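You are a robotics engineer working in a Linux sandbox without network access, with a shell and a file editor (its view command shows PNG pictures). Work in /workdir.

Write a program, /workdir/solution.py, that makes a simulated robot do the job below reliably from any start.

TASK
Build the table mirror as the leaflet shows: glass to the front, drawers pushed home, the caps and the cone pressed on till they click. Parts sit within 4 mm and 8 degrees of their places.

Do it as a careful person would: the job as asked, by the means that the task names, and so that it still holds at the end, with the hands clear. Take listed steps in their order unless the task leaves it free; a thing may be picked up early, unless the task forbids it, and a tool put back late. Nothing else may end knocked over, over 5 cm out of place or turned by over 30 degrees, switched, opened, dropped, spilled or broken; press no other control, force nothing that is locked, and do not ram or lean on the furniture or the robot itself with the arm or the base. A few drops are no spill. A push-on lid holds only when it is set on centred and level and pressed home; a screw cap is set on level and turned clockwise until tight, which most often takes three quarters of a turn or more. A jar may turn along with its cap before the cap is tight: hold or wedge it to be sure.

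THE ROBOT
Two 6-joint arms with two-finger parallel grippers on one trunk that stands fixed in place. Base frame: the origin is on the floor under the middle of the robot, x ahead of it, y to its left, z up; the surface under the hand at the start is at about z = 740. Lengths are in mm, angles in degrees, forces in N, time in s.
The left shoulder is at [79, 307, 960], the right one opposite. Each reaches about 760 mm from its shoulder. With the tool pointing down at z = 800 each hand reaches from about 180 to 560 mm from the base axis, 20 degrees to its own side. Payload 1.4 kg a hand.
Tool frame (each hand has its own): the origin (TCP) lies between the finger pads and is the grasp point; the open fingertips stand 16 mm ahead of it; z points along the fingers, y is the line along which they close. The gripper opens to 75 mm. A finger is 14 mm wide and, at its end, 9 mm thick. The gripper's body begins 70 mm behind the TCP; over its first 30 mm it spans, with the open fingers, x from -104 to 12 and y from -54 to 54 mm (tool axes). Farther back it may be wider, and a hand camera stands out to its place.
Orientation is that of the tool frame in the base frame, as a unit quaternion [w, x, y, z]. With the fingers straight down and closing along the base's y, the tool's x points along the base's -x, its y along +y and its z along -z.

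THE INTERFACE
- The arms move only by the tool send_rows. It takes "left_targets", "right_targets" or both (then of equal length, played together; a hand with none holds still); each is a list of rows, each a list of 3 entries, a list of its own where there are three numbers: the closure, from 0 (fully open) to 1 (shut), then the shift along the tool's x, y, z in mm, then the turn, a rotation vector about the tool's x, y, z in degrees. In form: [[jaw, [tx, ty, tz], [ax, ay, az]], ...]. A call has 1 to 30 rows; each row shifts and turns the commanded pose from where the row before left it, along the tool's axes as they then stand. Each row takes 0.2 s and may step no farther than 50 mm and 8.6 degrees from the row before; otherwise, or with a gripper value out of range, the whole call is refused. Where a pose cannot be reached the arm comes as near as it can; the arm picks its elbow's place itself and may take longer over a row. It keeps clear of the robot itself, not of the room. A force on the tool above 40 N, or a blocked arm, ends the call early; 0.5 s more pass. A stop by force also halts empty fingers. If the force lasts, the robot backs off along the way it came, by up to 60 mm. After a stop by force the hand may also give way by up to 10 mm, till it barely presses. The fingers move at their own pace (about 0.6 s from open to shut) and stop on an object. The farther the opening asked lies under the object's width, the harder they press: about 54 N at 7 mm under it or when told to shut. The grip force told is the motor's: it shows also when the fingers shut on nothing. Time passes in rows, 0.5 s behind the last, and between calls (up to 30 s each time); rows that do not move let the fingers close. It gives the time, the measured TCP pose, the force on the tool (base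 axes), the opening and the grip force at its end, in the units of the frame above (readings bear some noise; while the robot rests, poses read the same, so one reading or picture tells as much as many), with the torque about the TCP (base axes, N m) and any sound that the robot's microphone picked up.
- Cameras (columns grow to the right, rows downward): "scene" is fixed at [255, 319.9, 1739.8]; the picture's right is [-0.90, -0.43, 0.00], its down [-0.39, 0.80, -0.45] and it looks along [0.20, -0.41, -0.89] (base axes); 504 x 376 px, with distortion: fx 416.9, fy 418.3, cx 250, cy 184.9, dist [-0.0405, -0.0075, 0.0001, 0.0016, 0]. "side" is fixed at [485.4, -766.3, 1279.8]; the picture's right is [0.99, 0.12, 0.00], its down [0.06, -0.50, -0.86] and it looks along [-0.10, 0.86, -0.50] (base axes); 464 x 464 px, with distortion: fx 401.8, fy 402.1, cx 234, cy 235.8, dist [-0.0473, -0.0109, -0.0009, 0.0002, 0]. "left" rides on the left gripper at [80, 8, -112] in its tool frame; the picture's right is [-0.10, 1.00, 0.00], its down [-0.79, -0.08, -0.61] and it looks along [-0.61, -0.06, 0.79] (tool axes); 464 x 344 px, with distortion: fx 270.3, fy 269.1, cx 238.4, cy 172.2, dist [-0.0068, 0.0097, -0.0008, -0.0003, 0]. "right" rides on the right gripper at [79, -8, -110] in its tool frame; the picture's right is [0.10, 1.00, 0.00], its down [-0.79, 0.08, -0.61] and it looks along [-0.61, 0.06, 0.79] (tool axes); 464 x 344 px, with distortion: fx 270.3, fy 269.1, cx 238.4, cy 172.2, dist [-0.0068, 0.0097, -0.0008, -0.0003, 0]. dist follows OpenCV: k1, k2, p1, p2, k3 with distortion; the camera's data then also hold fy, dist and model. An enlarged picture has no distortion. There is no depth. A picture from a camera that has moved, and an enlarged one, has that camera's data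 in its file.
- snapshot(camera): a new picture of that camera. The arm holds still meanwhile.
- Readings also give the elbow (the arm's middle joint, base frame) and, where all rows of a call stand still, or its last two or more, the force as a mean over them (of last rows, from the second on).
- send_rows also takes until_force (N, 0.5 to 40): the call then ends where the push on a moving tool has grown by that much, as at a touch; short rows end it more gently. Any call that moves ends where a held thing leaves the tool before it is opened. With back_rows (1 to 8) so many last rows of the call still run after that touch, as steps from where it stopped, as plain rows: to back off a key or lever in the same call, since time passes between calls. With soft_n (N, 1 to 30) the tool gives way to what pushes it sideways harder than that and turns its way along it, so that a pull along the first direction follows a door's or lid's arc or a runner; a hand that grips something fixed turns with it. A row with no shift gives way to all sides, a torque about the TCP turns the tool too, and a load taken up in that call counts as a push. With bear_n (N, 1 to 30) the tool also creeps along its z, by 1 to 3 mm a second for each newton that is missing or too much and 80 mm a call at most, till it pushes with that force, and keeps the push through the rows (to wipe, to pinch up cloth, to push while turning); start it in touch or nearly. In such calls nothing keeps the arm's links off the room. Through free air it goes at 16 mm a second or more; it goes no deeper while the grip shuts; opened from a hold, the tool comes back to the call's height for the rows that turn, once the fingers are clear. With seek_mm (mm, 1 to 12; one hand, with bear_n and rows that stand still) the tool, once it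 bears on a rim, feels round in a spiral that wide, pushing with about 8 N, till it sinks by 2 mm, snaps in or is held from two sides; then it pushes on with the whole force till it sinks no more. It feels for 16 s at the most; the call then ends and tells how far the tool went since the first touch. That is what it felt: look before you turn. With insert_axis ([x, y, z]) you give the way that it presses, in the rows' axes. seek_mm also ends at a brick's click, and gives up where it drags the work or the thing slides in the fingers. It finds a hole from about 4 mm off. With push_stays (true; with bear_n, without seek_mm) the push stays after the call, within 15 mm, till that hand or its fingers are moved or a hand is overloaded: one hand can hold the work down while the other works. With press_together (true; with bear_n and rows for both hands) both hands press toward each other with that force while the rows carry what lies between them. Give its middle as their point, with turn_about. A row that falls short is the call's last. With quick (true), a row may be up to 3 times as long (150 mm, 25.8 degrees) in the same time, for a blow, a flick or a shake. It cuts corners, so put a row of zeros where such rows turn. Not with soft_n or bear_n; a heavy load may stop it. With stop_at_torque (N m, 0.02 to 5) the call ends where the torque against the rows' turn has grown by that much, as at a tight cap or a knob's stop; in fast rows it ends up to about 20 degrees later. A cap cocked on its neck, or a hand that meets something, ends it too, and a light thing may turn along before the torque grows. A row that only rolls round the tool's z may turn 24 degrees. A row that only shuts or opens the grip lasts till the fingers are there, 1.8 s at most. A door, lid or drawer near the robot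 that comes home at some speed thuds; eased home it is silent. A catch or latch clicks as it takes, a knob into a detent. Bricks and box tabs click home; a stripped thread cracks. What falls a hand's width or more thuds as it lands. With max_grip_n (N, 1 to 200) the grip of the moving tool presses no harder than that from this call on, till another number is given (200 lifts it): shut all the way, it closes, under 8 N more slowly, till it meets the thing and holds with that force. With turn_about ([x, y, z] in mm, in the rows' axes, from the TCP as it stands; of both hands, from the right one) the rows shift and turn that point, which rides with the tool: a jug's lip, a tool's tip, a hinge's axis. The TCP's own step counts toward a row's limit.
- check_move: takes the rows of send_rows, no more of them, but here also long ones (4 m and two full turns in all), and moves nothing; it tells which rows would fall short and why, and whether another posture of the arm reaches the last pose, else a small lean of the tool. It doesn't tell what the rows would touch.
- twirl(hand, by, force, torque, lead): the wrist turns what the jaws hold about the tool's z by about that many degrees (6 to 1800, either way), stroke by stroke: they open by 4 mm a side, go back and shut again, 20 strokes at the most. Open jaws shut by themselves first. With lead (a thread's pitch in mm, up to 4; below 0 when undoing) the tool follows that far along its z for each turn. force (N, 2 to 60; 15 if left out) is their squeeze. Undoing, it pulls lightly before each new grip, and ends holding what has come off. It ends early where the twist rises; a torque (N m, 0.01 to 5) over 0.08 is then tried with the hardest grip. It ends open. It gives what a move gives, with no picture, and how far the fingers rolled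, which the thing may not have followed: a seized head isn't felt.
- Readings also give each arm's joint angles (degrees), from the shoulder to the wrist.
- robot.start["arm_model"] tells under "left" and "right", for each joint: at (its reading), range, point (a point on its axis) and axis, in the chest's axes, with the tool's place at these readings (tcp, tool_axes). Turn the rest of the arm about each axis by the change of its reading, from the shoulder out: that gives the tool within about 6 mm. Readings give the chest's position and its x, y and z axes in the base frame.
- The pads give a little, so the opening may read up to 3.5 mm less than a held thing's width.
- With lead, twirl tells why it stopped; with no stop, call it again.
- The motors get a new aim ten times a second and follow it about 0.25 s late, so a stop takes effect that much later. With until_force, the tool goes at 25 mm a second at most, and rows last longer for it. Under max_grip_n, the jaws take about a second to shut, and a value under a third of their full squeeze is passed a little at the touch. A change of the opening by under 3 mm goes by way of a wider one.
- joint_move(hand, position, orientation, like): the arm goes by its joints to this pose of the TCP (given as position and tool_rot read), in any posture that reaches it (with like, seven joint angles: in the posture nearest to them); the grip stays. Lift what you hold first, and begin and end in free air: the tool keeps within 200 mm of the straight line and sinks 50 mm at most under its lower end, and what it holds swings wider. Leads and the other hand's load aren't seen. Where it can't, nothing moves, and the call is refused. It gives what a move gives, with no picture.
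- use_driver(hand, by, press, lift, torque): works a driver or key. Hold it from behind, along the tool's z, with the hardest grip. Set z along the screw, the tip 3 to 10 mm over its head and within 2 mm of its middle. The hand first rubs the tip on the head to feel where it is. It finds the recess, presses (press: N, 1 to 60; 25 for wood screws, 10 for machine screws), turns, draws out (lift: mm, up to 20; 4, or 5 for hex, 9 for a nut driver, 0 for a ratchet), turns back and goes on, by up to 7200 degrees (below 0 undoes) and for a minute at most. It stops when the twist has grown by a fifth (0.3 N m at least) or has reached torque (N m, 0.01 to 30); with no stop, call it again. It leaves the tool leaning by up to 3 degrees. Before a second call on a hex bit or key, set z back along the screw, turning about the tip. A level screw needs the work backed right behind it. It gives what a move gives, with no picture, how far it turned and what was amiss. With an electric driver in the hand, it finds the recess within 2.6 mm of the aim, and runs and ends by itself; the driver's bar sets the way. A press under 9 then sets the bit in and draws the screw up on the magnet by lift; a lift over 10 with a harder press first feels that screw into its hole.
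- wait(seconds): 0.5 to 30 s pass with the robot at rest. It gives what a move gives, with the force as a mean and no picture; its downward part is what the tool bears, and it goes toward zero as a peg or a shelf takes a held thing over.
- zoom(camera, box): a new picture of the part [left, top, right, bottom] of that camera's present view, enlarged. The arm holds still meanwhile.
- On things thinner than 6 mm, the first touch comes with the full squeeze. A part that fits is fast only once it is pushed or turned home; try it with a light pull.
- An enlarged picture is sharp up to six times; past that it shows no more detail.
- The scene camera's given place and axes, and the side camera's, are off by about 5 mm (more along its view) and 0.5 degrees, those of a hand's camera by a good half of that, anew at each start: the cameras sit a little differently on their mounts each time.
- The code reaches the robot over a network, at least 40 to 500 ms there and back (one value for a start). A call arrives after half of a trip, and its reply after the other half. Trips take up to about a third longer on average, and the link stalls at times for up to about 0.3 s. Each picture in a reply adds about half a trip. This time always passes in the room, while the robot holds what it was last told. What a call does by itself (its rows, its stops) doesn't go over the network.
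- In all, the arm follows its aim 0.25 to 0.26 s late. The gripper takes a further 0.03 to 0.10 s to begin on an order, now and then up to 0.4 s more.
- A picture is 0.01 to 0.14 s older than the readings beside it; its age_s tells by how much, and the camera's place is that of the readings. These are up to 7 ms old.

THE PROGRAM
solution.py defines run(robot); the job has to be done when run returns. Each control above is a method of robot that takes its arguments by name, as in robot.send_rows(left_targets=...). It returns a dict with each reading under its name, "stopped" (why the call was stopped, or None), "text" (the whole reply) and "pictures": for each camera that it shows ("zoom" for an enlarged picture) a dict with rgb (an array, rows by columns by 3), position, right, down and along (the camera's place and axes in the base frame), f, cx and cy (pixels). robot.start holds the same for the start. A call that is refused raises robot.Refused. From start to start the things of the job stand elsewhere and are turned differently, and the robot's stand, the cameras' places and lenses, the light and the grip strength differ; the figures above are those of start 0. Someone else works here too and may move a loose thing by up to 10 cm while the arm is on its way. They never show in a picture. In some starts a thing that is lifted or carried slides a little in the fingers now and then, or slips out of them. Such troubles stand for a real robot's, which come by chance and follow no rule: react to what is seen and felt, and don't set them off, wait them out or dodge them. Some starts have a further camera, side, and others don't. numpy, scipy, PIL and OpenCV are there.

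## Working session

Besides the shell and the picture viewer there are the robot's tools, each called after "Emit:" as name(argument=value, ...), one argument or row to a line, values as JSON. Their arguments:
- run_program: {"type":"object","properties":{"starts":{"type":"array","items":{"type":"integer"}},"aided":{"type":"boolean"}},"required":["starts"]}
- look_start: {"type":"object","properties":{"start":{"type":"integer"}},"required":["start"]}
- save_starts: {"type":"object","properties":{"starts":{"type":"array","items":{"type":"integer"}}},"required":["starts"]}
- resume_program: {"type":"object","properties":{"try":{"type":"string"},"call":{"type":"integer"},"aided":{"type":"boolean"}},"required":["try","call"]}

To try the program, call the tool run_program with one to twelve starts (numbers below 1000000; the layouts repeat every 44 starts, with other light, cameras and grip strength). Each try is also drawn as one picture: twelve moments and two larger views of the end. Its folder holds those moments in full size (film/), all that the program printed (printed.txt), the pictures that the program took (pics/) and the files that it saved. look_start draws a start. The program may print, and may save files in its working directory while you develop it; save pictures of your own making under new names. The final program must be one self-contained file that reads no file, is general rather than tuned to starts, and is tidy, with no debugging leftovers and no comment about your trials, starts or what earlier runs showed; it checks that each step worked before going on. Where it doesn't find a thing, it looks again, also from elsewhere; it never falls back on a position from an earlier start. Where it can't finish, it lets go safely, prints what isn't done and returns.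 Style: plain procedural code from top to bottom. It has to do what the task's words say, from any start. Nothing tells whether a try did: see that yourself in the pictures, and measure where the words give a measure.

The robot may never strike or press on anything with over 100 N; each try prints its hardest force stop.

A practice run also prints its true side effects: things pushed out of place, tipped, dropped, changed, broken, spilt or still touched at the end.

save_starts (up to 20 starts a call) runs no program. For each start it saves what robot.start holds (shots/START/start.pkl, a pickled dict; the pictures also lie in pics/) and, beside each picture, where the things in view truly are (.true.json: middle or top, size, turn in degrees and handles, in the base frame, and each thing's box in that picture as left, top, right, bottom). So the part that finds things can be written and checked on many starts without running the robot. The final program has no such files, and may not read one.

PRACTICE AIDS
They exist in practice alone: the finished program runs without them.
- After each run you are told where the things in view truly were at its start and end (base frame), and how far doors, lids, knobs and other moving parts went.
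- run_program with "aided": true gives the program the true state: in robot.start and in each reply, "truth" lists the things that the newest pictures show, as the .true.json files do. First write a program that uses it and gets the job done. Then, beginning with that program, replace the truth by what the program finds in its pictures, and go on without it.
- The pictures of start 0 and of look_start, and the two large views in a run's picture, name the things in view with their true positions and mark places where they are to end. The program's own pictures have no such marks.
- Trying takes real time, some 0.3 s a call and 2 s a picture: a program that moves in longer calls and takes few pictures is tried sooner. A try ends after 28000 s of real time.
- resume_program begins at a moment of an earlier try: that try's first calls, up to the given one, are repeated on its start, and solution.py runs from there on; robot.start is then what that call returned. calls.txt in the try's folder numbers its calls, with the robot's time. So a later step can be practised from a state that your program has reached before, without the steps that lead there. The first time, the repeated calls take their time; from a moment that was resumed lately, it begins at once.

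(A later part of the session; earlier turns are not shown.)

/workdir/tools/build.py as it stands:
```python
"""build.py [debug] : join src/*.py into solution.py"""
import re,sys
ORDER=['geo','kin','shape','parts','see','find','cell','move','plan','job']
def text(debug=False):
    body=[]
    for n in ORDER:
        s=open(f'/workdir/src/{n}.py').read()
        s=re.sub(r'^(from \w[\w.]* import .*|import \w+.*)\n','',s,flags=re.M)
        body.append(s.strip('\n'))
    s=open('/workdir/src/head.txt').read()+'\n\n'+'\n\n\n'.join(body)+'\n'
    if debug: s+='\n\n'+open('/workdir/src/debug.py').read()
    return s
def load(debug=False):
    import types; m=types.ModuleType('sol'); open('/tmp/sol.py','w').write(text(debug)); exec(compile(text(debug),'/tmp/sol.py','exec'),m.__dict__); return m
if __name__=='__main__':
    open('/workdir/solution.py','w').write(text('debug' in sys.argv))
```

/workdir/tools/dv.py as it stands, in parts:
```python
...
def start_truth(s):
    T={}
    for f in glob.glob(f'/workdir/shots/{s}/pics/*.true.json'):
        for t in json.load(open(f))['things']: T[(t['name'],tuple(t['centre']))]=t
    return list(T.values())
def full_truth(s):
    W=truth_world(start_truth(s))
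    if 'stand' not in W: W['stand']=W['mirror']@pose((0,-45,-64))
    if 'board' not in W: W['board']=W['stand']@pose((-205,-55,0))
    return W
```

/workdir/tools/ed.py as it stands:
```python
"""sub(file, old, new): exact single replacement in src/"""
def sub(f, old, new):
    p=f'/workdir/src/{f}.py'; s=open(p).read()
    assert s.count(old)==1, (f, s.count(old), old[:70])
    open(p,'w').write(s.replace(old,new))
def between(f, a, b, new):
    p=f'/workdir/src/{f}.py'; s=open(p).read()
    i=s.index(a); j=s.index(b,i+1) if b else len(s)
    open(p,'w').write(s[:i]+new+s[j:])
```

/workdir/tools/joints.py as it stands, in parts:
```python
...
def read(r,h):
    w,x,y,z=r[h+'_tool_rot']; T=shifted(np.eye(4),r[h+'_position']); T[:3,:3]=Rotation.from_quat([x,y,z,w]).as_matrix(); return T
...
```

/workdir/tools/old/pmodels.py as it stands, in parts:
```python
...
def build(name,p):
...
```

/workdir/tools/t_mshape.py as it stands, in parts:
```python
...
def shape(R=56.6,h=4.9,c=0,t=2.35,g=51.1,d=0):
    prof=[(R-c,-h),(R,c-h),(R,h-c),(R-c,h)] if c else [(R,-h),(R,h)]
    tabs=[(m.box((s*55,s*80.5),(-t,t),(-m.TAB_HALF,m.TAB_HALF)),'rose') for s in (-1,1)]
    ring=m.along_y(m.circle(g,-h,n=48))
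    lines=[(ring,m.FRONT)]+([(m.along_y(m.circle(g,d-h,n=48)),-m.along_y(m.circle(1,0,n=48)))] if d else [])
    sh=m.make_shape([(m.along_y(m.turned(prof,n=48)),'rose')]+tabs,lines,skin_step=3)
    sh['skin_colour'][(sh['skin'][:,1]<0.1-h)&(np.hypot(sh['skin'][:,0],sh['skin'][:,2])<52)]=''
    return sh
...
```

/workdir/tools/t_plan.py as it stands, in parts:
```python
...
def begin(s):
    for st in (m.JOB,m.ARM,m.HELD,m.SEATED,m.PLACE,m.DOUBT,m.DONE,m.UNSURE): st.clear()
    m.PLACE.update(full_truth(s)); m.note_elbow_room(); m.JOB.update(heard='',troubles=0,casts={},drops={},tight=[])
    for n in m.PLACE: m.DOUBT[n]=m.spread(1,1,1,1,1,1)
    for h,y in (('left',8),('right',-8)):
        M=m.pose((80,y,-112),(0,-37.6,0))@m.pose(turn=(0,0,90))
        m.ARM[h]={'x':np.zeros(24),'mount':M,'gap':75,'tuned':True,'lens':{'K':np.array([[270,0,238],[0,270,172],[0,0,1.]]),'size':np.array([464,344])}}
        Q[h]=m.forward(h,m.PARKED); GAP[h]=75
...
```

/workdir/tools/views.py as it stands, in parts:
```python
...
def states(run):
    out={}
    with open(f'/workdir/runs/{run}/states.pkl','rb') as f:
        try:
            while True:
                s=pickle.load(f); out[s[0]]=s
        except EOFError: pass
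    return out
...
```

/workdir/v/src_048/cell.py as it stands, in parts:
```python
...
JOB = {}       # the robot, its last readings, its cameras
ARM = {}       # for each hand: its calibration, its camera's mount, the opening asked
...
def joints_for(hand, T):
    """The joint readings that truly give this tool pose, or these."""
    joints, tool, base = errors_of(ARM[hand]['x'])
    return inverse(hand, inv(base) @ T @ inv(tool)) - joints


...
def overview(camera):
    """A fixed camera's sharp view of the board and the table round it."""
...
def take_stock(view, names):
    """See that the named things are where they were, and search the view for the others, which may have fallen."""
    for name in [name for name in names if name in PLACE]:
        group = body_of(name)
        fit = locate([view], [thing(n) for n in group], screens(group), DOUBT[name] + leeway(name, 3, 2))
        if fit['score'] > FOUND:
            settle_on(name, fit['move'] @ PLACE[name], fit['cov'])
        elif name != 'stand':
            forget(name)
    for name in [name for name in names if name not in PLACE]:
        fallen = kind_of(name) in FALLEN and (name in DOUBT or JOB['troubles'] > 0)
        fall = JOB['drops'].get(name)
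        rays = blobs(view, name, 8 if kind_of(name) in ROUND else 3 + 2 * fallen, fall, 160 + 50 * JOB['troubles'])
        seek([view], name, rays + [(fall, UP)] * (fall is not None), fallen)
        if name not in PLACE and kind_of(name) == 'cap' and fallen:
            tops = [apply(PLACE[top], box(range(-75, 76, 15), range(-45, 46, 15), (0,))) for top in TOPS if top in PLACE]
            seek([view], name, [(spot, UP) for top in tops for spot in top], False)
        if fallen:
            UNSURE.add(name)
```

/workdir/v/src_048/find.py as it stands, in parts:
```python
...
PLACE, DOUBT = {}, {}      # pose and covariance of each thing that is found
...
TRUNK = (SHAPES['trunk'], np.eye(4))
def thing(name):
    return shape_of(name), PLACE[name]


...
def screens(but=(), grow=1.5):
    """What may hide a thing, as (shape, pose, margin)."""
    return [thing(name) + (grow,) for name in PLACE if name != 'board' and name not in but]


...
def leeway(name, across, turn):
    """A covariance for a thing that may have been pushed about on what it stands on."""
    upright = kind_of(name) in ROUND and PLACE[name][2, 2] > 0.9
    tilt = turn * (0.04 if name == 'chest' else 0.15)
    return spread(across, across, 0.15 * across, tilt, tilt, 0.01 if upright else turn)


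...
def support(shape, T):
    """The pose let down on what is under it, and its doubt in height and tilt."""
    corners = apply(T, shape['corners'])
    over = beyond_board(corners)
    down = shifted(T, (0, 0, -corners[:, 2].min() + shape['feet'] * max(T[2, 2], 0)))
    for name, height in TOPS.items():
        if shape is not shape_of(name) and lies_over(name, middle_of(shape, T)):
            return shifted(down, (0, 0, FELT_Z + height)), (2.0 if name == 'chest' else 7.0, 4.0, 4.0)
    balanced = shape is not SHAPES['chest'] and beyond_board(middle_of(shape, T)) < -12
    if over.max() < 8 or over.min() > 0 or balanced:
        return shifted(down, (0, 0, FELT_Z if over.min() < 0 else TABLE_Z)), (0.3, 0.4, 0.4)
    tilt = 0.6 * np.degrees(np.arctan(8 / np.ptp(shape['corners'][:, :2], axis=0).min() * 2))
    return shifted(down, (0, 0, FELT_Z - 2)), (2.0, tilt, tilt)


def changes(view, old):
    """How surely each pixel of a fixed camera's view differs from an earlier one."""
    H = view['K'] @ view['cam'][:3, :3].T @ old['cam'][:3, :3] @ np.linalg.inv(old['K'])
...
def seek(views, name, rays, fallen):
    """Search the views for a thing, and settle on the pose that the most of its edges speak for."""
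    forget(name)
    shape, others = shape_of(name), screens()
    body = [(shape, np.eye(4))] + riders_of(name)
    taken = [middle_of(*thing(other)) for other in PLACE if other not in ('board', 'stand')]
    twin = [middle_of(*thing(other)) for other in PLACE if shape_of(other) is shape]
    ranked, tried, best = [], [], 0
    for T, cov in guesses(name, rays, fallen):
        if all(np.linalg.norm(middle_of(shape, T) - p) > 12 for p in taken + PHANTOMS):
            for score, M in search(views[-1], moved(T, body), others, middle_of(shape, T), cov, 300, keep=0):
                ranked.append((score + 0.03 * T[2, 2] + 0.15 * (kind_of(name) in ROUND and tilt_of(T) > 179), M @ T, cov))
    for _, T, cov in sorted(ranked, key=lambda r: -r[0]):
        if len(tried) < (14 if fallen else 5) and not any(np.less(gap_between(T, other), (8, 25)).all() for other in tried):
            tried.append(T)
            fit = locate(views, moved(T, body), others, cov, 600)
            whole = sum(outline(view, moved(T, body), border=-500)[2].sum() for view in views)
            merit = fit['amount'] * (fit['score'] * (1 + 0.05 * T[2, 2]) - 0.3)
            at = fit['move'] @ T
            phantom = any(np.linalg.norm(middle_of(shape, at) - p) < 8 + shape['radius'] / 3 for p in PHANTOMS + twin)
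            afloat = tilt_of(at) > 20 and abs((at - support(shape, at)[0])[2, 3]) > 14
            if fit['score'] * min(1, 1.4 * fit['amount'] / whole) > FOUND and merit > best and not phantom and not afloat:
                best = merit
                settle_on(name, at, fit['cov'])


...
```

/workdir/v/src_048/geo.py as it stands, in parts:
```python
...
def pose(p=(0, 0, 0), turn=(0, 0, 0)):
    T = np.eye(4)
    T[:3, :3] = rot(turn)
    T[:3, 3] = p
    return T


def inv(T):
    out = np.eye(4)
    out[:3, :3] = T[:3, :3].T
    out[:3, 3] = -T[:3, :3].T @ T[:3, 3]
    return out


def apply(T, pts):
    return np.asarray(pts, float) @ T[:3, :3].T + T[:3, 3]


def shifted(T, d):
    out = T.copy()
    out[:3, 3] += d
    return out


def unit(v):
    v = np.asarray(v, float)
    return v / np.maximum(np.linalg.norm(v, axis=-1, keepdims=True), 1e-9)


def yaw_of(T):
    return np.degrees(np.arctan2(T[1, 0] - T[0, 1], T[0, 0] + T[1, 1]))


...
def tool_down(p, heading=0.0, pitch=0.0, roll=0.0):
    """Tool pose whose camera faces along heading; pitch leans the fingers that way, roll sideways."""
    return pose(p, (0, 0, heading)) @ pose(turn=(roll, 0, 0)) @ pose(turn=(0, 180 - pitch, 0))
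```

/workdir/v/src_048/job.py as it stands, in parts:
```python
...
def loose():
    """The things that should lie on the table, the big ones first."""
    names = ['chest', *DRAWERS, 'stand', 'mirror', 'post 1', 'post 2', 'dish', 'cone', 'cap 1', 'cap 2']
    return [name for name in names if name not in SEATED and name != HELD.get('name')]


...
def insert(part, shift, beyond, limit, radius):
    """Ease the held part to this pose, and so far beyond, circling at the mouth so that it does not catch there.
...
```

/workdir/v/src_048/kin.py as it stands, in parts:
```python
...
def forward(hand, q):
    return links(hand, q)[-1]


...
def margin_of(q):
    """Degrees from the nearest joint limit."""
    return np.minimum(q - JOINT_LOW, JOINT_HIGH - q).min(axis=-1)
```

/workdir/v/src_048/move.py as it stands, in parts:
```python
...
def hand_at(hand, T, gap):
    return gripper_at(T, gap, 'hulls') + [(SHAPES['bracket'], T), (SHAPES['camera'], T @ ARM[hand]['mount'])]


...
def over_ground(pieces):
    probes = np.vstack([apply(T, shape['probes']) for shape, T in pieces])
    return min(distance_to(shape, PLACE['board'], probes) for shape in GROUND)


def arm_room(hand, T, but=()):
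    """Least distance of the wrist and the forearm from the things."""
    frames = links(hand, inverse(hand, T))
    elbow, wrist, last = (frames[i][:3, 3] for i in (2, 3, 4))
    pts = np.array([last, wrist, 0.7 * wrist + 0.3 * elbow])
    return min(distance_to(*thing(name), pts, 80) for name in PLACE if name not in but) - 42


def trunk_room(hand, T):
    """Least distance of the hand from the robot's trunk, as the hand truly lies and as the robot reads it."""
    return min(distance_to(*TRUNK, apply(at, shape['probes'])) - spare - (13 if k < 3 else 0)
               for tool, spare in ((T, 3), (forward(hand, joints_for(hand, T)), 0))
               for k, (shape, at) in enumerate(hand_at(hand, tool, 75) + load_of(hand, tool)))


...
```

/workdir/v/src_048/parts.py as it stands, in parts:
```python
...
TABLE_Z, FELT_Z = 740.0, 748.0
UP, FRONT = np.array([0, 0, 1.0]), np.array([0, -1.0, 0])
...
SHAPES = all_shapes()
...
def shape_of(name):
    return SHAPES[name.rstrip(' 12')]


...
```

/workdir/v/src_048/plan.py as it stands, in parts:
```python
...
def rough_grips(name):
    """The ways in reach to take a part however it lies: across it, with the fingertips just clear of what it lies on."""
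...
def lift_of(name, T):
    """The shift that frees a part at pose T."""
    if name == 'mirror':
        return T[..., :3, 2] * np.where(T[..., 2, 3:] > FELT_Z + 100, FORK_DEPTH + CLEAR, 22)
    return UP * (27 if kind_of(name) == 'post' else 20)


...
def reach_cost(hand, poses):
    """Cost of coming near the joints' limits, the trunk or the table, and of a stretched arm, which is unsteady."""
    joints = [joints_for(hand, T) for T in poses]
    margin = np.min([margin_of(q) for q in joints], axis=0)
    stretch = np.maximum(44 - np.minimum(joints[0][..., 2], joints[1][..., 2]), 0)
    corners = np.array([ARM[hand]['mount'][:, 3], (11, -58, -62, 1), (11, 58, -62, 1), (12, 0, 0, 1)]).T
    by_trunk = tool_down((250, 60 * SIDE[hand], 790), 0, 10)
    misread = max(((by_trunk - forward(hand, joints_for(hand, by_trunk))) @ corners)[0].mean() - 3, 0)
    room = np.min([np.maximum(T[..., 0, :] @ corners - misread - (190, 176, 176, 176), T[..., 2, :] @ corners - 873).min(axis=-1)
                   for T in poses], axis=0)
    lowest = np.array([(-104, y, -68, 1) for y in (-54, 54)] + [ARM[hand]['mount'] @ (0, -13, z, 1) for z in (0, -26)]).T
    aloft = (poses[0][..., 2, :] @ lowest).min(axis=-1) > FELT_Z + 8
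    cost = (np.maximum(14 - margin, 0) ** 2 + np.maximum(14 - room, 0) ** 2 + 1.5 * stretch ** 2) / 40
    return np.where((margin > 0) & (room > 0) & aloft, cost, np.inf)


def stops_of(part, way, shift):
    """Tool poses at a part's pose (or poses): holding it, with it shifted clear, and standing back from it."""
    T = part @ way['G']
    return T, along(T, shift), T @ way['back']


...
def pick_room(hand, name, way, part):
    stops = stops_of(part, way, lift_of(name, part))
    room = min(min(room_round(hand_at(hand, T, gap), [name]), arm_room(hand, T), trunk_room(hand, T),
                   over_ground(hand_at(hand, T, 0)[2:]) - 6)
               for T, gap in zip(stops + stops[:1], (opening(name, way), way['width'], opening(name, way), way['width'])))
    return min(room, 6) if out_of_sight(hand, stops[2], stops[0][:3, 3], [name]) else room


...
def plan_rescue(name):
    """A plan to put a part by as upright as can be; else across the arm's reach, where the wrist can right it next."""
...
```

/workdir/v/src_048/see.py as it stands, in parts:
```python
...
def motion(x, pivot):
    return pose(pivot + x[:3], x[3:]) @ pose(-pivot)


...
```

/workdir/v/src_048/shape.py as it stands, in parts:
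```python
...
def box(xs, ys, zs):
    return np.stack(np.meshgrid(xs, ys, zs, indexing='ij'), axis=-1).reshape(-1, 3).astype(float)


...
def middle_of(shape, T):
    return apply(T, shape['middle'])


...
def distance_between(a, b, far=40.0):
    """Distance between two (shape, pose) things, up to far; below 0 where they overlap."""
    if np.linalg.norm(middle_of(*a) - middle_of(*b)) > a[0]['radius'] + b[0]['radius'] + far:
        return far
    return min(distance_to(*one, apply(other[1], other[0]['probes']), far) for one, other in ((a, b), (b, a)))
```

```bash
cd /workdir; cat runs/048_start41/pics/009_scene.json; echo; cat > tools/t_stock.py <<'E'
"""first scene survey from the pictures of recorded runs: t_stock.py OUT RUN..."""
import sys,os,glob,json,pickle,time; sys.path.insert(0,'/workdir/tools')
import build, numpy as np, cv2
from dv import full_truth
m=build.load(); cv2.setNumThreads(1)
np.set_printoptions(precision=1,suppress=True,linewidth=200)
def pic(f):
    d=json.load(open(f[:-3]+'json')); d['rgb']=cv2.imread(f)[...,::-1]; return d
def first(run):
    fs=sorted(glob.glob(f'/workdir/runs/{run}/pics/*.png'))
    i=next(i for i,f in enumerate(fs) if 'scene' in f and '000_' not in f)
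    out=[fs[i]]
    for f in fs[i+1:]:
        if 'zoom' not in f: break
        out.append(f)
    return out
def survey(run):
    for st in (m.JOB,m.ARM,m.HELD,m.SEATED,m.PLACE,m.DOUBT,m.DONE,m.UNSURE,m.PHANTOMS): st.clear()
    m.JOB.update(casts={},fix={},first={},drops={},heard='',troubles=0,tight=[])
    fs=first(run); it=iter(fs+fs[-1:]*4)
    m.command=lambda c,**k:{'pictures':{'scene' if c=='snapshot' else 'zoom':pic(next(it))}}
    v=m.overview('scene'); m.take_stock(v,m.loose()); return v
if __name__=='__main__':
    res={}
    for run in sys.argv[2:]:
        t=time.time(); survey(run); res[run]={n:T.copy() for n,T in m.PLACE.items()}
        print(run,'missing',[n for n in m.loose() if n not in m.PLACE],'dish',(m.middle_of(*m.thing('dish')),m.PLACE['dish'][:3,2].round(2).tolist()) if 'dish' in m.PLACE else None,f'{time.time()-t:.0f}s',flush=True)
    pickle.dump(res,open(sys.argv[1],'wb'))
E
export OMP_NUM_THREADS=1; timeout 200 python3 tools/t_stock.py /tmp/a.pkl 048_start41 048_start38; ls runs | grep -E '^0(3[3-9]|4)' | wc -l
```

```text
{"position": [14.3, -37.1, 1740.5], "right": [0.0146, -0.9999, 0.0], "down": [-0.9213, -0.0134, -0.3887], "along": [0.3886, 0.0057, -0.9214], "f": 489.9, "cx": 250.0, "cy": 184.9, "fy": 491.6, "dist": [-0.0405, -0.0075, 0.0001, 0.0016, 0], "model": "radial", "age_s": 0.112}
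048_start41 missing ['dish'] dish None 5s
048_start38 missing [] dish (array([209.9, 213.1, 753.3]), [-0.02, -0.21, 0.98]) 5s
109
```

```bash
cd /workdir; export OMP_NUM_THREADS=1; R=$(ls runs | grep -E '^0(3[3-9]|4[0-8])'); echo $R | wc -w
(timeout 560 python3 tools/t_stock.py /tmp/base.pkl $R > /tmp/base.txt 2>&1 &) ; sleep 8
python3 - <<'E'
import sys; sys.path.insert(0,'tools')
from ed import *
sub('find',"""    shape, others = shape_of(name), screens()
""","""    shape, others = shape_of(name), screens() + [TRUNK + (4,)]
""")
sub('cell',"""screens(group), DOUBT[name] + leeway(name, 3, 2))""","""screens(group) + [TRUNK + (4,)], DOUBT[name] + leeway(name, 3, 2))""")
E
timeout 200 python3 tools/t_stock.py /tmp/a.pkl 048_start41 048_start38
```

```text
108
048_start41 missing [] dish (array([179.4, -24.2, 753.2]), [0.53, -0.24, 0.81]) 6s
048_start38 missing [] dish (array([209.9, 213.1, 753.3]), [-0.02, -0.21, 0.98]) 5s
```

```bash
cd /workdir; python3 - <<'E'
import sys,os; sys.path.insert(0,'tools')
from dv import *
for s in list(range(28))+list(range(36,44)):
    W=full_truth(s); B=inv(W['board'])
    for t in start_truth(s):
        if 'yaw' not in t or 'board' in t['name']: continue
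        p=apply(B,np.array(t['centre'])); o=(np.abs(p[:2])-(300,150))
        if t['tilt']>0 or ('dish' in t['name'] and o.max()>-24): print(s,t['name'][:18],t['centre'],'beyond',o.round(0),'tilt',t['tilt'],t['foot_top_z'])
E
```

```text
2 blue earring dish [701.0, 305.0, 748.0] beyond [ 1. 56.] tilt 0 [740.0, 756.0]
3 cream drawer chest [519.0, 85.0, 782.0] beyond [-197.  -13.] tilt 6 [739.0, 824.0]
4 blue earring dish [584.0, 226.0, 753.0] beyond [-117.    9.] tilt 16 [739.0, 768.0]
6 blue earring dish [278.0, 15.0, 755.0] beyond [-265.    5.] tilt 21 [737.0, 772.0]
7 cream drawer chest [546.0, 47.0, 785.0] beyond [-295.  -21.] tilt 7 [739.0, 832.0]
8 blue earring dish [619.0, 18.0, 748.0] beyond [-216.   45.] tilt 0 [740.0, 756.0]
13 blue earring dish [531.0, 130.0, 755.0] beyond [-189.    4.] tilt 20 [738.0, 772.0]
14 blue earring dish [642.0, 112.0, 754.0] beyond [-135.    7.] tilt 19 [737.0, 772.0]
16 blue earring dish [462.0, -41.0, 756.0] beyond [-250.   -1.] tilt 0 [748.0, 764.0]
18 blue earring dish [612.0, -47.0, 756.0] beyond [-268.   -4.] tilt 0 [748.0, 764.0]
19 blue earring dish [515.0, 186.0, 756.0] beyond [-124.  -20.] tilt 0 [748.0, 764.0]
20 blue earring dish [276.0, 22.0, 754.0] beyond [-238.    9.] tilt 17 [737.0, 770.0]
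21 blue earring dish [482.0, 175.0, 756.0] beyond [-145.  -17.] tilt 0 [748.0, 764.0]
27 blue earring dish [361.0, 70.0, 756.0] beyond [-280.  -18.] tilt 0 [748.0, 764.0]
36 blue earring dish [309.0, 70.0, 756.0] beyond [-272.  -13.] tilt 0 [748.0, 764.0]
37 blue earring dish [541.0, -2.0, 755.0] beyond [-162.    5.] tilt 21 [737.0, 773.0]
38 blue earring dish [211.0, 209.0, 752.0] beyond [-102.   17.] tilt 14 [738.0, 767.0]
39 blue earring dish [619.0, 75.0, 756.0] beyond [-287.  -11.] tilt 0 [748.0, 764.0]
40 blue earring dish [598.0, 255.0, 752.0] beyond [-21.  17.] tilt 12 [739.0, 766.0]
41 blue earring dish [179.0, -16.0, 754.0] beyond [-276.    6.] tilt 19 [738.0, 771.0]
43 blue earring dish [696.0, 153.0, 753.0] beyond [-157.   11.] tilt 15 [738.0, 769.0]
```

```bash
cd /workdir; export OMP_NUM_THREADS=1; python3 - <<'E'
import sys; sys.path.insert(0,'tools')
from ed import *
sub('find',"""    tilt = 0.6 * np.degrees(np.arctan(8 / np.ptp(shape['corners'][:, :2], axis=0).min() * 2))
    return shifted(down, (0, 0, FELT_Z - 2)), (2.0, tilt, tilt)
""","""    tilt = 0.6 * np.degrees(np.arctan(8 / np.ptp(shape['corners'][:, :2], axis=0).min() * 2))
    if shape is SHAPES['dish']:     # it can only lean outward
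        axis = unit(np.cross(UP, corners[over.argmax()] - middle_of(shape, T)))
        down, tilt = motion(np.r_[0, 0, 0, tilt * axis], middle_of(shape, down)) @ down, tilt / 2
    return shifted(down, (0, 0, FELT_Z - 2)), (2.0, tilt, tilt)
""")
s=open('tools/dv.py').read()
s=s.replace("""    if 'board' not in W: W['board']=W['stand']@pose((-205,-55,0))
""","""    if 'board' not in W: W['board']=W['stand']@pose((-205,-55,0))
    for t in start_truth(s):
        if 'dish' in t['name'] and t['tilt']:
            p=apply(inv(W['board']),np.array(t['centre'])); k=(np.abs(p[:2])-(300,150)).argmax(); out=W['board'][:3,k]*np.sign(p[k])
            W['dish']=pose(t['centre'],t['tilt']*np.cross((0,0,1),out))@pose((0,0,-8))
""")
open('tools/dv.py','w').write(s)
E
timeout 200 python3 tools/t_stock.py /tmp/a.pkl 048_start41 048_start38 048_start37 048_start40 048_start43; timeout 300 python3 tools/t_plan.py 41; wc -l /tmp/base.txt
```

```text
048_start41 missing [] dish (array([179.6, -23.3, 752.2]), [-0.23, 0.02, 0.97]) 6s
048_start38 missing [] dish (array([210.3, 212.6, 752. ]), [-0.08, -0.13, 0.99]) 4s
048_start37 missing [] dish (array([540.2,   1.6, 753.8]), [0.23, 0.01, 0.97]) 6s
048_start40 missing [] dish (array([597.8, 258.2, 753.8]), [0.25, -0.01, 0.97]) 6s
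048_start43 missing [] dish (array([698.3, 157.9, 754.2]), [0.29, 0.15, 0.95]) 5s
41 ches:Rp12c22 >@(371,-46,-150) purp:Lp0c8 > purp:Lp12c8 /l[-.0,.3] pink:Lp15c3 > pink:Lp30c0 /l[.3,.4] gree:Lp-12c2 > gree:Lp30c0 /r[-.6,.2] cone:Rp12c1 [Trouble: the dish cannot be put by] [Trouble: the dish cannot be put by] [Trouble: the dish cannot be put by] [Trouble: the dish cannot be put by] [Trouble: the dish cannot be put by] [Trouble: the dish cannot be put by] [Trouble: the dish cannot be put by] [Trouble: the dish cannot be put by] [Trouble: the dish cannot be put by] [Trouble: the dish cannot be put by] [Trouble: the dish cannot be put by] [Trouble: the dish cannot be put by] [Not done: mirror, post 1, post 2, dish, cap 1, cap 2] 65s n288
27 /tmp/base.txt
```

```bash
cd /workdir; export OMP_NUM_THREADS=1; cat > /tmp/r41.py <<'E'
import sys; sys.path.insert(0,'/workdir/tools')
import t_plan as tp, numpy as np
m=tp.m; np.set_printoptions(precision=1,suppress=True,linewidth=200)
m.begin(41)
print(m.PLACE['dish'])
ways=m.rough_grips('dish'); print(len(ways))
part=m.PLACE['dish']
for w in ways:
    T=part@w['G']; st=m.stops_of(part,w,m.lift_of('dish',part))
    for h in m.SIDE:
        c=m.reach_cost(h,st)
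        print(h,'head',round(m.yaw_of(T@np.diag([-1,1,-1,1.]))),'pitch',w['pitch'],'tcp',T[:3,3],'cost',np.round(c,1),'c01',np.round(m.reach_cost(h,st[:2]),1),'room',round(m.pick_room(h,'dish',w,part),1),[round(m.trunk_room(h,X),1) for X in st],round(m.over_ground(m.hand_at(h,T,0)[2:]),1))
E
timeout 200 python3 /tmp/r41.py
```

```text
[[  0.9  -0.   -0.3 181.6]
 [ -0.    1.   -0.  -16. ]
 [  0.3   0.    0.9 746.4]
 [  0.    0.    0.    1. ]]
22
left head 153 pitch 24 tcp [179.5 -17.  766.4] cost inf c01 inf room -46.0 [np.float64(-46.0), np.float64(-43.9), np.float64(-41.1)] 40.0
right head 153 pitch 24 tcp [179.5 -17.  766.4] cost 3.0 c01 3.0 room -46.0 [np.float64(-46.0), np.float64(-43.9), np.float64(-41.1)] 40.0
left head 154 pitch 32 tcp [179.9 -17.1 766.2] cost inf c01 inf room -45.7 [np.float64(-45.2), np.float64(-45.7), np.float64(-33.9)] 40.0
right head 154 pitch 32 tcp [179.9 -17.1 766.2] cost 0.4 c01 0.4 room -45.7 [np.float64(-45.2), np.float64(-45.7), np.float64(-33.9)] 40.0
left head 155 pitch 40 tcp [180.2 -17.3 765.8] cost inf c01 inf room -45.6 [np.float64(-45.6), np.float64(-44.7), np.float64(-25.9)] 35.8
right head 155 pitch 40 tcp [180.2 -17.3 765.8] cost 0.9 c01 0.0 room -45.6 [np.float64(-45.6), np.float64(-44.7), np.float64(-25.9)] 38.4
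left head 156 pitch 48 tcp [180.5 -17.4 765.1] cost inf c01 inf room -45.5 [np.float64(-45.5), np.float64(-42.4), np.float64(-16.6)] 16.1
right head 156 pitch 48 tcp [180.5 -17.4 765.1] cost inf c01 0.8 room -45.5 [np.float64(-45.5), np.float64(-42.4), np.float64(-16.6)] 18.7
left head 166 pitch 8 tcp [179.  -16.3 764.6] cost inf c01 inf room -45.9 [np.float64(-45.8), np.float64(-45.8), np.float64(-45.9)] 40.0
right head 166 pitch 8 tcp [179.  -16.3 764.6] cost 1.4 c01 1.4 room -45.9 [np.float64(-45.8), np.float64(-45.8), np.float64(-45.9)] 40.0
left head 166 pitch 16 tcp [179.4 -16.4 765.1] cost inf c01 inf room -45.9 [np.float64(-45.7), np.float64(-45.9), np.float64(-37.9)] 40.0
right head 166 pitch 16 tcp [179.4 -16.4 765.1] cost 0.0 c01 0.0 room -45.9 [np.float64(-45.7), np.float64(-45.9), np.float64(-37.9)] 40.0
left head 167 pitch 24 tcp [179.8 -16.5 765.3] cost inf c01 inf room -46.0 [np.float64(-46.0), np.float64(-45.8), np.float64(-30.4)] 40.0
right head 167 pitch 24 tcp [179.8 -16.5 765.3] cost 0.9 c01 0.1 room -46.0 [np.float64(-46.0), np.float64(-45.8), np.float64(-30.4)] 40.0
left head 167 pitch 32 tcp [180.2 -16.6 765.2] cost inf c01 inf room -45.5 [np.float64(-45.5), np.float64(-44.6), np.float64(-20.9)] 40.0
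right head 167 pitch 32 tcp [180.2 -16.6 765.2] cost 4.4 c01 1.6 room -45.5 [np.float64(-45.5), np.float64(-44.6), np.float64(-20.9)] 40.0
left head 180 pitch -8 tcp [178.3 -16.  765.4] cost 3.1 c01 2.2 room -45.8 [np.float64(-44.6), np.float64(-45.8), np.float64(-45.8)] 40.0
right head 180 pitch -8 tcp [178.3 -16.  765.4] cost 3.1 c01 2.2 room -45.8 [np.float64(-44.6), np.float64(-45.8), np.float64(-45.8)] 40.0
left head 180 pitch 0 tcp [178.7 -16.  766.5] cost 0.0 c01 0.0 room -45.0 [np.float64(-43.3), np.float64(-43.7), np.float64(-45.0)] 40.0
right head 180 pitch 0 tcp [178.7 -16.  766.5] cost 0.0 c01 0.0 room -45.0 [np.float64(-43.3), np.float64(-43.7), np.float64(-45.0)] 40.0
left head 180 pitch 8 tcp [179.1 -16.  765.4] cost 0.5 c01 0.3 room -45.5 [np.float64(-45.5), np.float64(-44.9), np.float64(-37.7)] 40.0
right head 180 pitch 8 tcp [179.1 -16.  765.4] cost 1.1 c01 0.7 room -45.5 [np.float64(-45.5), np.float64(-44.9), np.float64(-37.7)] 40.0
left head 180 pitch 16 tcp [179.5 -16.  763.4] cost 2.6 c01 1.6 room -44.9 [np.float64(-44.9), np.float64(-44.5), np.float64(-29.4)] 40.0
right head 180 pitch 16 tcp [179.5 -16.  763.4] cost 3.9 c01 2.6 room -44.9 [np.float64(-44.9), np.float64(-44.5), np.float64(-29.4)] 40.0
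left head 180 pitch 24 tcp [179.9 -16.  762.7] cost inf c01 4.3 room -44.8 [np.float64(-44.8), np.float64(-40.7), np.float64(-21.1)] 40.0
right head 180 pitch 24 tcp [179.9 -16.  762.7] cost inf c01 inf room -44.8 [np.float64(-44.8), np.float64(-40.7), np.float64(-21.1)] 40.0
left head -166 pitch 8 tcp [179.  -15.7 764.6] cost 1.4 c01 1.4 room -45.9 [np.float64(-45.8), np.float64(-45.8), np.float64(-45.9)] 40.0
right head -166 pitch 8 tcp [179.  -15.7 764.6] cost inf c01 inf room -45.9 [np.float64(-45.8), np.float64(-45.8), np.float64(-45.9)] 40.0
left head -166 pitch 16 tcp [179.4 -15.6 765.1] cost 0.0 c01 0.0 room -45.9 [np.float64(-45.7), np.float64(-45.9), np.float64(-37.9)] 40.0
right head -166 pitch 16 tcp [179.4 -15.6 765.1] cost inf c01 inf room -45.9 [np.float64(-45.7), np.float64(-45.9), np.float64(-37.9)] 40.0
left head -167 pitch 24 tcp [179.8 -15.5 765.3] cost 0.2 c01 0.0 room -46.0 [np.float64(-46.0), np.float64(-45.8), np.float64(-30.4)] 40.0
right head -167 pitch 24 tcp [179.8 -15.5 765.3] cost inf c01 inf room -46.0 [np.float64(-46.0), np.float64(-45.8), np.float64(-30.4)] 40.0
left head -167 pitch 32 tcp [180.2 -15.4 765.2] cost 2.2 c01 0.5 room -45.5 [np.float64(-45.5), np.float64(-44.6), np.float64(-20.9)] 40.0
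right head -167 pitch 32 tcp [180.2 -15.4 765.2] cost inf c01 inf room -45.5 [np.float64(-45.5), np.float64(-44.6), np.float64(-20.9)] 40.0
left head -168 pitch 40 tcp [180.5 -15.3 764.7] cost inf c01 3.0 room -41.7 [np.float64(-41.7), np.float64(-37.3), np.float64(-11.1)] 37.9
right head -168 pitch 40 tcp [180.5 -15.3 764.7] cost inf c01 inf room -41.7 [np.float64(-41.7), np.float64(-37.3), np.float64(-11.1)] 36.6
left head -153 pitch 24 tcp [179.5 -15.  766.4] cost 3.0 c01 3.0 room -46.0 [np.float64(-46.0), np.float64(-43.9), np.float64(-41.1)] 40.0
right head -153 pitch 24 tcp [179.5 -15.  766.4] cost inf c01 inf room -46.0 [np.float64(-46.0), np.float64(-43.9), np.float64(-41.1)] 40.0
left head -154 pitch 32 tcp [179.9 -14.9 766.2] cost 0.4 c01 0.4 room -45.7 [np.float64(-45.2), np.float64(-45.7), np.float64(-33.9)] 40.0
right head -154 pitch 32 tcp [179.9 -14.9 766.2] cost inf c01 inf room -45.7 [np.float64(-45.2), np.float64(-45.7), np.float64(-33.9)] 40.0
left head -155 pitch 40 tcp [180.2 -14.7 765.8] cost 0.0 c01 0.0 room -45.6 [np.float64(-45.6), np.float64(-44.7), np.float64(-25.9)] 38.4
right head -155 pitch 40 tcp [180.2 -14.7 765.8] cost inf c01 inf room -45.6 [np.float64(-45.6), np.float64(-44.7), np.float64(-25.9)] 35.8
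left head -156 pitch 48 tcp [180.5 -14.6 765.1] cost 2.3 c01 0.1 room -45.5 [np.float64(-45.5), np.float64(-42.4), np.float64(-16.6)] 18.7
right head -156 pitch 48 tcp [180.5 -14.6 765.1] cost inf c01 inf room -45.5 [np.float64(-45.5), np.float64(-42.4), np.float64(-16.6)] 16.1
```

```bash
cd /workdir; export OMP_NUM_THREADS=1; cat > /tmp/r41.py <<'E'
import sys; sys.path.insert(0,'/workdir/tools')
import t_plan as tp, numpy as np
m=tp.m; np.set_printoptions(precision=1,suppress=True,linewidth=200)
m.begin(41)
for head in (-60,-45,-30,-15,0,15,30,45,60):
  for pitch in (-40,-32,-24,-16,-8):
    T=m.tool_down((179,-16,756),head,pitch)@m.pose((0,0,-3))
    for h in ('right',):
        q=m.joints_for(h,T)
        print(h,head,pitch,q,'margin',m.margin_of(q).round(0),'cost',np.round(m.reach_cost(h,[T,T]),1),'trunk',round(m.trunk_room(h,T),1),'ground',round(m.over_ground(m.hand_at(h,T,64)[2:]),1),round(m.over_ground(m.hand_at(h,T,64)[:2]),1))
E
timeout 200 python3 /tmp/r41.py
```

```text
right -60 -40 [ 40.2  35.6 143.4  -7.4  50.7 103.2] margin 15.0 cost inf trunk -29.6 ground -4.5 -10.0
right -60 -32 [ 43.6  30.9 143.   -2.2  59.  106. ] margin 12.0 cost inf trunk -34.0 ground 13.1 -6.4
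right -60 -24 [ 47.5  27.2 141.6   3.6  67.2 109.1] margin 9.0 cost inf trunk -38.6 ground 30.6 -6.2
right -60 -16 [ 51.7  24.9 139.2   9.8  75.2 112.5] margin 6.0 cost inf trunk -43.2 ground 40.0 -5.7
right -60 -8 [ 56.   24.1 135.9  16.5  82.8 116.2] margin 2.0 cost inf trunk -43.8 ground 40.0 -5.0
right -45 -40 [ 39.8  40.1 129.9  14.4  50.2  83.2] margin 35.0 cost inf trunk -18.8 ground -4.5 -10.0
right -45 -32 [ 42.9  35.4 131.5  14.4  58.   87.5] margin 30.0 cost inf trunk -23.4 ground 13.1 -6.4
right -45 -24 [ 46.5  31.5 132.2  15.6  66.   91.7] margin 26.0 cost inf trunk -28.2 ground 30.6 -6.2
right -45 -16 [ 50.6  28.6 132.   17.8  74.1  95.8] margin 22.0 cost inf trunk -33.1 ground 40.0 -5.7
right -45 -8 [ 54.9  26.8 130.9  20.9  82.1 100. ] margin 18.0 cost inf trunk -39.3 ground 40.0 -5.0
right -30 -40 [ 41.3  45.9 116.2  32.9  52.5  66.1] margin 51.0 cost inf trunk -7.9 ground -4.5 -10.0
right -30 -32 [ 43.9  40.7 119.8  29.3  59.4  71.2] margin 47.0 cost inf trunk -12.7 ground 13.1 -6.4
right -30 -24 [ 47.1  36.2 122.5  26.9  66.6  75.9] margin 42.0 cost inf trunk -16.9 ground 30.6 -6.2
right -30 -16 [ 50.7  32.5 124.5  25.7  74.2  80.3] margin 38.0 cost inf trunk -21.7 ground 40.0 -5.7
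right -30 -8 [ 54.7  29.8 125.6  25.4  82.   84.7] margin 33.0 cost inf trunk -28.5 ground 40.0 -5.0
right -15 -40 [ 43.9  52.1 103.1  48.3  56.6  51.8] margin 40.0 cost inf trunk 2.2 ground -4.5 -10.0
right -15 -32 [ 46.1  46.2 108.4  42.2  62.4  56.9] margin 46.0 cost inf trunk -1.4 ground 13.1 -5.4
right -15 -24 [ 48.7  41.  113.   37.1  68.6  61.6] margin 51.0 cost inf trunk -6.0 ground 30.6 -6.2
right -15 -16 [ 51.9  36.4 117.   33.   75.3  66. ] margin 52.0 cost inf trunk -10.1 ground 40.0 -5.7
right -15 -8 [ 55.4  32.6 120.3  29.8  82.5  70.2] margin 48.0 cost inf trunk -15.1 ground 40.0 -5.0
right 0 -40 [47.4 58.  90.6 61.  61.8 39.8] margin 27.0 cost inf trunk 8.6 ground -4.5 -10.0
right 0 -32 [49.1 51.5 97.6 53.1 66.4 44.4] margin 35.0 cost inf trunk 7.1 ground 13.1 -4.5
right 0 -24 [ 51.2  45.5 104.1  46.   71.5  48.7] margin 42.0 cost inf trunk 4.3 ground 30.6 -3.8
right 0 -16 [ 53.8  40.1 109.9  39.6  77.2  52.7] margin 48.0 cost inf trunk 1.4 ground 40.0 -2.0
right 0 -8 [ 56.8  35.3 115.3  33.8  83.3  56.5] margin 54.0 cost inf trunk -2.1 ground 40.0 -0.3
right 15 -40 [51.3 63.6 79.2 71.3 67.6 29.4] margin 17.0 cost inf trunk 2.2 ground -4.5 -10.0
right 15 -32 [52.7 56.3 88.  62.  71.1 33.2] margin 26.0 cost inf trunk -1.4 ground 13.1 -5.4
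right 15 -24 [54.3 49.6 96.1 53.3 75.1 36.8] margin 35.0 cost inf trunk -6.0 ground 30.6 -6.2
right 15 -16 [ 56.3  43.3 103.7  45.1  79.5  40.2] margin 43.0 cost inf trunk -10.1 ground 40.0 -5.7
right 15 -8 [ 58.6  37.7 110.8  37.3  84.5  43.3] margin 51.0 cost inf trunk -15.1 ground 40.0 -5.0
right 30 -40 [55.7 68.4 69.3 79.4 73.8 20.2] margin 9.0 cost inf trunk -7.9 ground -4.5 -10.0
right 30 -32 [56.6 60.3 79.9 69.  76.3 23. ] margin 19.0 cost inf trunk -12.7 ground 13.1 -6.4
right 30 -24 [57.8 52.9 89.6 59.  79.1 25.7] margin 29.0 cost inf trunk -16.9 ground 30.6 -6.2
right 30 -16 [59.2 46.  98.7 49.4 82.3 28.2] margin 39.0 cost inf trunk -21.7 ground 40.0 -5.7
right 30 -8 [ 60.8  39.6 107.3  40.   85.9  30.6] margin 48.0 cost inf trunk -28.5 ground 40.0 -5.0
right 45 -40 [60.3 72.1 61.6 85.2 80.3 11.8] margin 3.0 cost inf trunk -18.8 ground -4.5 -10.0
right 45 -32 [60.8 63.3 73.9 73.8 81.7 13.5] margin 14.0 cost inf trunk -23.4 ground 13.1 -6.4
right 45 -24 [61.5 55.3 84.9 63.  83.4 15.1] margin 25.0 cost inf trunk -28.2 ground 30.6 -6.2
right 45 -16 [62.3 47.8 95.1 52.4 85.3 16.7] margin 36.0 cost inf trunk -33.1 ground 40.0 -5.7
right 45 -8 [ 63.3  40.9 104.7  41.9  87.5  18.2] margin 46.0 cost inf trunk -39.3 ground 40.0 -5.0
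right 60 -40 [65.  74.2 57.4 88.3 86.8  3.8] margin -0.0 cost inf trunk -29.6 ground -4.5 -10.0
right 60 -32 [65.1 64.9 70.7 76.3 87.3  4.4] margin 12.0 cost inf trunk -34.0 ground 13.1 -6.4
right 60 -24 [65.4 56.5 82.4 65.  87.8  4.9] margin 23.0 cost inf trunk -38.6 ground 30.6 -6.2
right 60 -16 [65.6 48.8 93.2 53.9 88.4  5.4] margin 34.0 cost inf trunk -43.2 ground 40.0 -5.7
right 60 -8 [ 66.   41.6 103.4  42.9  89.2   5.9] margin 45.0 cost inf trunk -43.8 ground 40.0 -5.0
```

```bash
cd /workdir; export OMP_NUM_THREADS=1; python3 - <<'E'
import sys; sys.path.insert(0,'tools')
from ed import *
sub('plan',"(11, 58, -62, 1), (12, 0, 0, 1)]).T","(11, 58, -62, 1), (12, 0, -30, 1)]).T")
E
timeout 300 python3 tools/t_plan.py 41; cat tools/st.py; python3 - <<'E'
import sys,os,pickle; sys.path.insert(0,'/workdir/tools')
import build, numpy as np
m=build.load(); np.set_printoptions(precision=1,suppress=True,linewidth=200)
out=[]
for r in sorted(os.listdir('/workdir/runs')):
    f=f'/workdir/runs/{r}/states.pkl'
    if r[:3]<'040' or not os.path.exists(f): continue
    with open(f,'rb') as h:
        try:
            while True:
                st=pickle.load(h)
                if st[0]>=90: break
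        except EOFError: continue
    out.append(st[2])
pickle.dump(out,open('/workdir/v/arms.pkl','wb'))
R=[]
for A in out:
    m.ARM.clear(); m.ARM.update(A)
    T=m.tool_down((179,-16,758),0,-30)@m.pose((0,0,-3))
    R.append([m.trunk_room(h,T) for h in m.SIDE]+[(m.forward(h,m.joints_for(h,T))-T)[0,3] for h in m.SIDE])
R=np.array(R); print(len(R)); print(np.sort(R[:,:2].max(axis=1))); print(np.percentile(R[:,2:],[0,5,25,50,75,95,100]))
E
```

```text
41 ches:Rp12c22 >@(371,-46,-150) purp:Lp0c8 > purp:Lp12c8 /l[-.0,.3] pink:Lp15c3 > pink:Lp30c0 /l[.3,.4] gree:Lp-12c2 > gree:Lp30c0 /r[-.6,.2] cone:Rp12c1 [Trouble: the dish cannot be put by] [Trouble: the dish cannot be put by] [Trouble: the dish cannot be put by] [Trouble: the dish cannot be put by] [Trouble: the dish cannot be put by] [Trouble: the dish cannot be put by] [Trouble: the dish cannot be put by] [Trouble: the dish cannot be put by] [Trouble: the dish cannot be put by] [Trouble: the dish cannot be put by] [Trouble: the dish cannot be put by] [Trouble: the dish cannot be put by] [Not done: mirror, post 1, post 2, dish, cap 1, cap 2] 80s n288
"""at(run, n): module with the state of a run after call n, whose robot replays the recorded replies"""
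import sys,os,pickle; sys.path.insert(0,'/workdir/tools')
os.environ['REPLAY']='1'
import build, numpy as np, cv2
from mont import mont
_R={}
def replies(run):
    if run not in _R:
        out=[]
        with open(f'/workdir/runs/{run}/replies.pkl','rb') as f:
            out.append((None,None,pickle.load(f)))
            try:
                while True: out.append(pickle.load(f))
            except EOFError: pass
        _R[run]=out
    return _R[run]
class Robot:
    class Refused(Exception): pass
    def __init__(s,run,n):
        s.R=replies(run); s.n=n
        s.start=next(r[2] for r in s.R[n::-1] if 'left_position' in r[2])
    def __getattr__(s,control):
        def f(**kw):
            s.n+=1; c,k,r=s.R[s.n]
            assert c==control,(s.n,c,control)
            return dict(r,pictures={c:dict(p,rgb=cv2.imdecode(p['rgb'],1)) for c,p in r.get('pictures',{}).items()})
        return f
os.makedirs('/tmp/w',exist_ok=True)
m=build.load(True)
m._say=lambda *a:print(*a)
def at(run,n):
    os.chdir('/tmp/w')
    m.restore(Robot(run,n),run,n)
    m._D['last']=next((r[2]['truth'] for r in replies(run)[n::-1] if r[2].get('truth')),[])
    return m
def draw(view,things,others=(),scale=2,col=(0,255,255),sp=6,r=10):
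    im=cv2.resize(view['rgb'][...,::-1],None,fx=scale,fy=scale,interpolation=cv2.INTER_CUBIC).copy()
    if things:
        for p in m.project(view,m.outline(view,things,others,spacing=sp)[0])[0]:
            q=(p+0.5)*scale-0.5
            cv2.circle(im,(int(q[0]*16),int(q[1]*16)),r,col,-1,cv2.LINE_AA,4)
    return im
def show(hand,scale=2,sp=7,r=14,out='/workdir/v/a.png',which=None,extra=()):
    T=m.tool_pose(hand)
    th=[m.thing(n) for n in m.PLACE]+m.load_of(hand,T)+list(extra); ot=[p+(1.0,) for p in m.gripper_at(T,m.read_gap(hand))]
    vs=m.JOB['views'] if which is None else [m.JOB['views'][which]]
    ims=[draw(v,th,ot,scale,sp=sp,r=r) for v in vs]
    h=min(len(i) for i in ims)
    cv2.imwrite(out,np.hstack([i[:h] for i in ims]))
56
[3.1 4.3 4.9 4.9 5.  5.  5.1 5.1 5.4 5.5 5.5 5.6 5.9 6.  6.  6.  6.1 6.1 6.1 6.1 6.1 6.1 6.1 6.1 6.1 6.1 6.1 6.1 6.1 6.1 6.1 6.1 6.1 6.1 6.1 6.1 6.1 6.1 6.1 6.1 6.1 6.1 6.1 6.1 6.1 6.1 6.1 6.1 6.1
 6.1 6.1 6.1 6.1 6.1 6.1 6.1]
[-7.7 -7.3 -4.3 -1.3  2.3  5.9  9.4]
```

```bash
cd /workdir; export OMP_NUM_THREADS=1; cat > /tmp/r41.py <<'E'
import sys; sys.path.insert(0,'/workdir/tools')
import t_plan as tp, numpy as np
m=tp.m; np.set_printoptions(precision=1,suppress=True,linewidth=200)
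m.begin(41)
ways=m.rough_grips('dish'); print(len(ways))
part=m.PLACE['dish']
for w in ways:
    T=part@w['G']; st=m.stops_of(part,w,m.lift_of('dish',part))
    head=round(m.yaw_of(T@np.diag([-1,1,-1,1.])))
    if abs(head)>90: continue
    for h in m.SIDE:
        c=m.reach_cost(h,st)
        print(h,'head',head,'pitch',w['pitch'],'tcp',T[:3,3],'cost',np.round(c,1),'c01',np.round(m.reach_cost(h,st[:2]),1),'room',round(m.pick_room(h,'dish',w,part),1),np.array([m.trunk_room(h,X) for X in st]),round(m.over_ground(m.hand_at(h,T,0)[2:]),1),[ (T@m.ARM[h]['mount'])[:3,3] for T in st])
p=m.plan_rescue('dish'); print(p)
E
timeout 200 python3 /tmp/r41.py
```

```text
29
left head -13 pitch -32 tcp [180.2 -16.6 769.7] cost 2.5 c01 0.6 room -9.7 [-4.8 -9.7  3.6] 19.7 [array([171. , -18. , 907.2]), array([171. , -18. , 927.2]), array([194.9, -27.6, 947.8])]
right head -13 pitch -32 tcp [180.2 -16.6 769.7] cost 0.6 c01 0.6 room -9.7 [-4.8 -9.7  3.6] 19.7 [array([167.1, -33.5, 905.9]), array([167.1, -33.5, 925.9]), array([190.9, -43. , 946.4])]
left head -13 pitch -24 tcp [179.8 -16.5 767.6] cost 3.0 c01 3.0 room -11.9 [ -6.3 -11.9  -1.2] 34.8 [array([152.3, -13.1, 902.6]), array([152.3, -13.1, 922.6]), array([170.3, -21.4, 946.3])]
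right head -13 pitch -24 tcp [179.8 -16.5 767.6] cost 3.0 c01 3.0 room -11.9 [ -6.3 -11.9  -1.2] 34.8 [array([148.4, -28.5, 901.3]), array([148.4, -28.5, 921.3]), array([166.4, -36.9, 945. ])]
left head 0 pitch -32 tcp [180.3 -16.  767.4] cost 0.4 c01 0.4 room -10.0 [ 2.9 -3.2 15.8] 22.0 [array([171.8,  -8. , 904.8]), array([171.8,  -8. , 924.8]), array([197.2,  -8. , 945.5])]
right head 0 pitch -32 tcp [180.3 -16.  767.4] cost 0.4 c01 0.4 room -10.0 [ 2.9 -3.2 15.8] 22.0 [array([171.8, -24. , 904.8]), array([171.8, -24. , 924.8]), array([197.2, -24. , 945.5])]
left head 0 pitch -24 tcp [179.9 -16.  766. ] cost 2.0 c01 2.0 room -3.6 [ 2.1 -3.6 10.9] 37.8 [array([152.4,  -8. , 900.9]), array([152.4,  -8. , 920.9]), array([171.9,  -8. , 944.7])]
right head 0 pitch -24 tcp [179.9 -16.  766. ] cost 2.0 c01 2.0 room -3.6 [ 2.1 -3.6 10.9] 37.8 [array([152.4, -24. , 900.9]), array([152.4, -24. , 920.9]), array([171.9, -24. , 944.7])]
left head 0 pitch -16 tcp [179.5 -16.  764.4] cost 4.7 c01 4.7 room -3.4 [ 0.2 -3.4  5.9] 40.0 [array([133.5,  -8. , 894.1]), array([133.5,  -8. , 914.1]), array([146.7,  -8. , 940.2])]
right head 0 pitch -16 tcp [179.5 -16.  764.4] cost 4.7 c01 4.7 room -3.4 [ 0.2 -3.4  5.9] 40.0 [array([133.5, -24. , 894.1]), array([133.5, -24. , 914.1]), array([146.7, -24. , 940.2])]
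left head 13 pitch -32 tcp [180.2 -15.4 769.7] cost 0.6 c01 0.6 room -9.7 [-4.8 -9.7  3.6] 19.7 [array([167.1,   1.5, 905.9]), array([167.1,   1.5, 925.9]), array([190.9,  11. , 946.4])]
right head 13 pitch -32 tcp [180.2 -15.4 769.7] cost 0.9 c01 0.6 room -9.7 [-4.8 -9.7  3.6] 19.7 [array([171. , -14. , 907.2]), array([171. , -14. , 927.2]), array([194.9,  -4.4, 947.8])]
left head 13 pitch -24 tcp [179.8 -15.5 767.6] cost 3.0 c01 3.0 room -11.9 [ -6.3 -11.9  -1.2] 34.8 [array([148.4,  -3.5, 901.3]), array([148.4,  -3.5, 921.3]), array([166.4,   4.9, 945. ])]
right head 13 pitch -24 tcp [179.8 -15.5 767.6] cost 3.0 c01 3.0 room -11.9 [ -6.3 -11.9  -1.2] 34.8 [array([152.3, -18.9, 902.6]), array([152.3, -18.9, 922.6]), array([170.3, -10.6, 946.3])]
None
```

```bash
cd /workdir; export OMP_NUM_THREADS=1; cat >> /tmp/r41.py <<'E'
w=[w for w in ways if w['pitch']==-32][1]; T=part@w['G']
for X in m.stops_of(part,w,m.lift_of('dish',part)):
    print(m.arm_room('right',X),[(n,k,round(m.distance_between(p,m.thing(n)),1)) for n in m.PLACE for k,p in enumerate(m.hand_at('right',X,64)) if m.distance_between(p,m.thing(n))<20 and n!='board'])
print(m.PLACE['chest'][:3,3],m.yaw_of(m.PLACE['chest']),m.apply(m.PLACE['chest'],m.box((-98,98),(-50,50),(0,))))
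E
timeout 200 python3 /tmp/r41.py | tail -9; wc -l /tmp/base.txt
```

```text
right head 13 pitch -24 tcp [179.8 -15.5 767.6] cost 3.0 c01 3.0 room -11.9 [ -6.3 -11.9  -1.2] 34.8 [array([152.3, -18.9, 902.6]), array([152.3, -18.9, 922.6]), array([170.3, -10.6, 946.3])]
None
20.91308747474686 [('chest', 1, np.float64(4.7)), ('chest', 2, np.float64(-10.0)), ('dish', 0, np.float64(9.9)), ('dish', 1, np.float64(9.9))]
38 [('chest', 1, np.float64(5.0)), ('chest', 2, np.float64(-4.4)), ('dish', 0, np.float64(9.9)), ('dish', 1, np.float64(9.9))]
38 [('chest', 1, np.float64(-1.9)), ('chest', 2, np.float64(-7.9))]
[415. -30. 748.] 34.00000000000001 [[ 361.7 -126.3  748. ]
 [ 305.8  -43.3  748. ]
 [ 524.2  -16.7  748. ]
 [ 468.3   66.3  748. ]]
54 /tmp/base.txt
```

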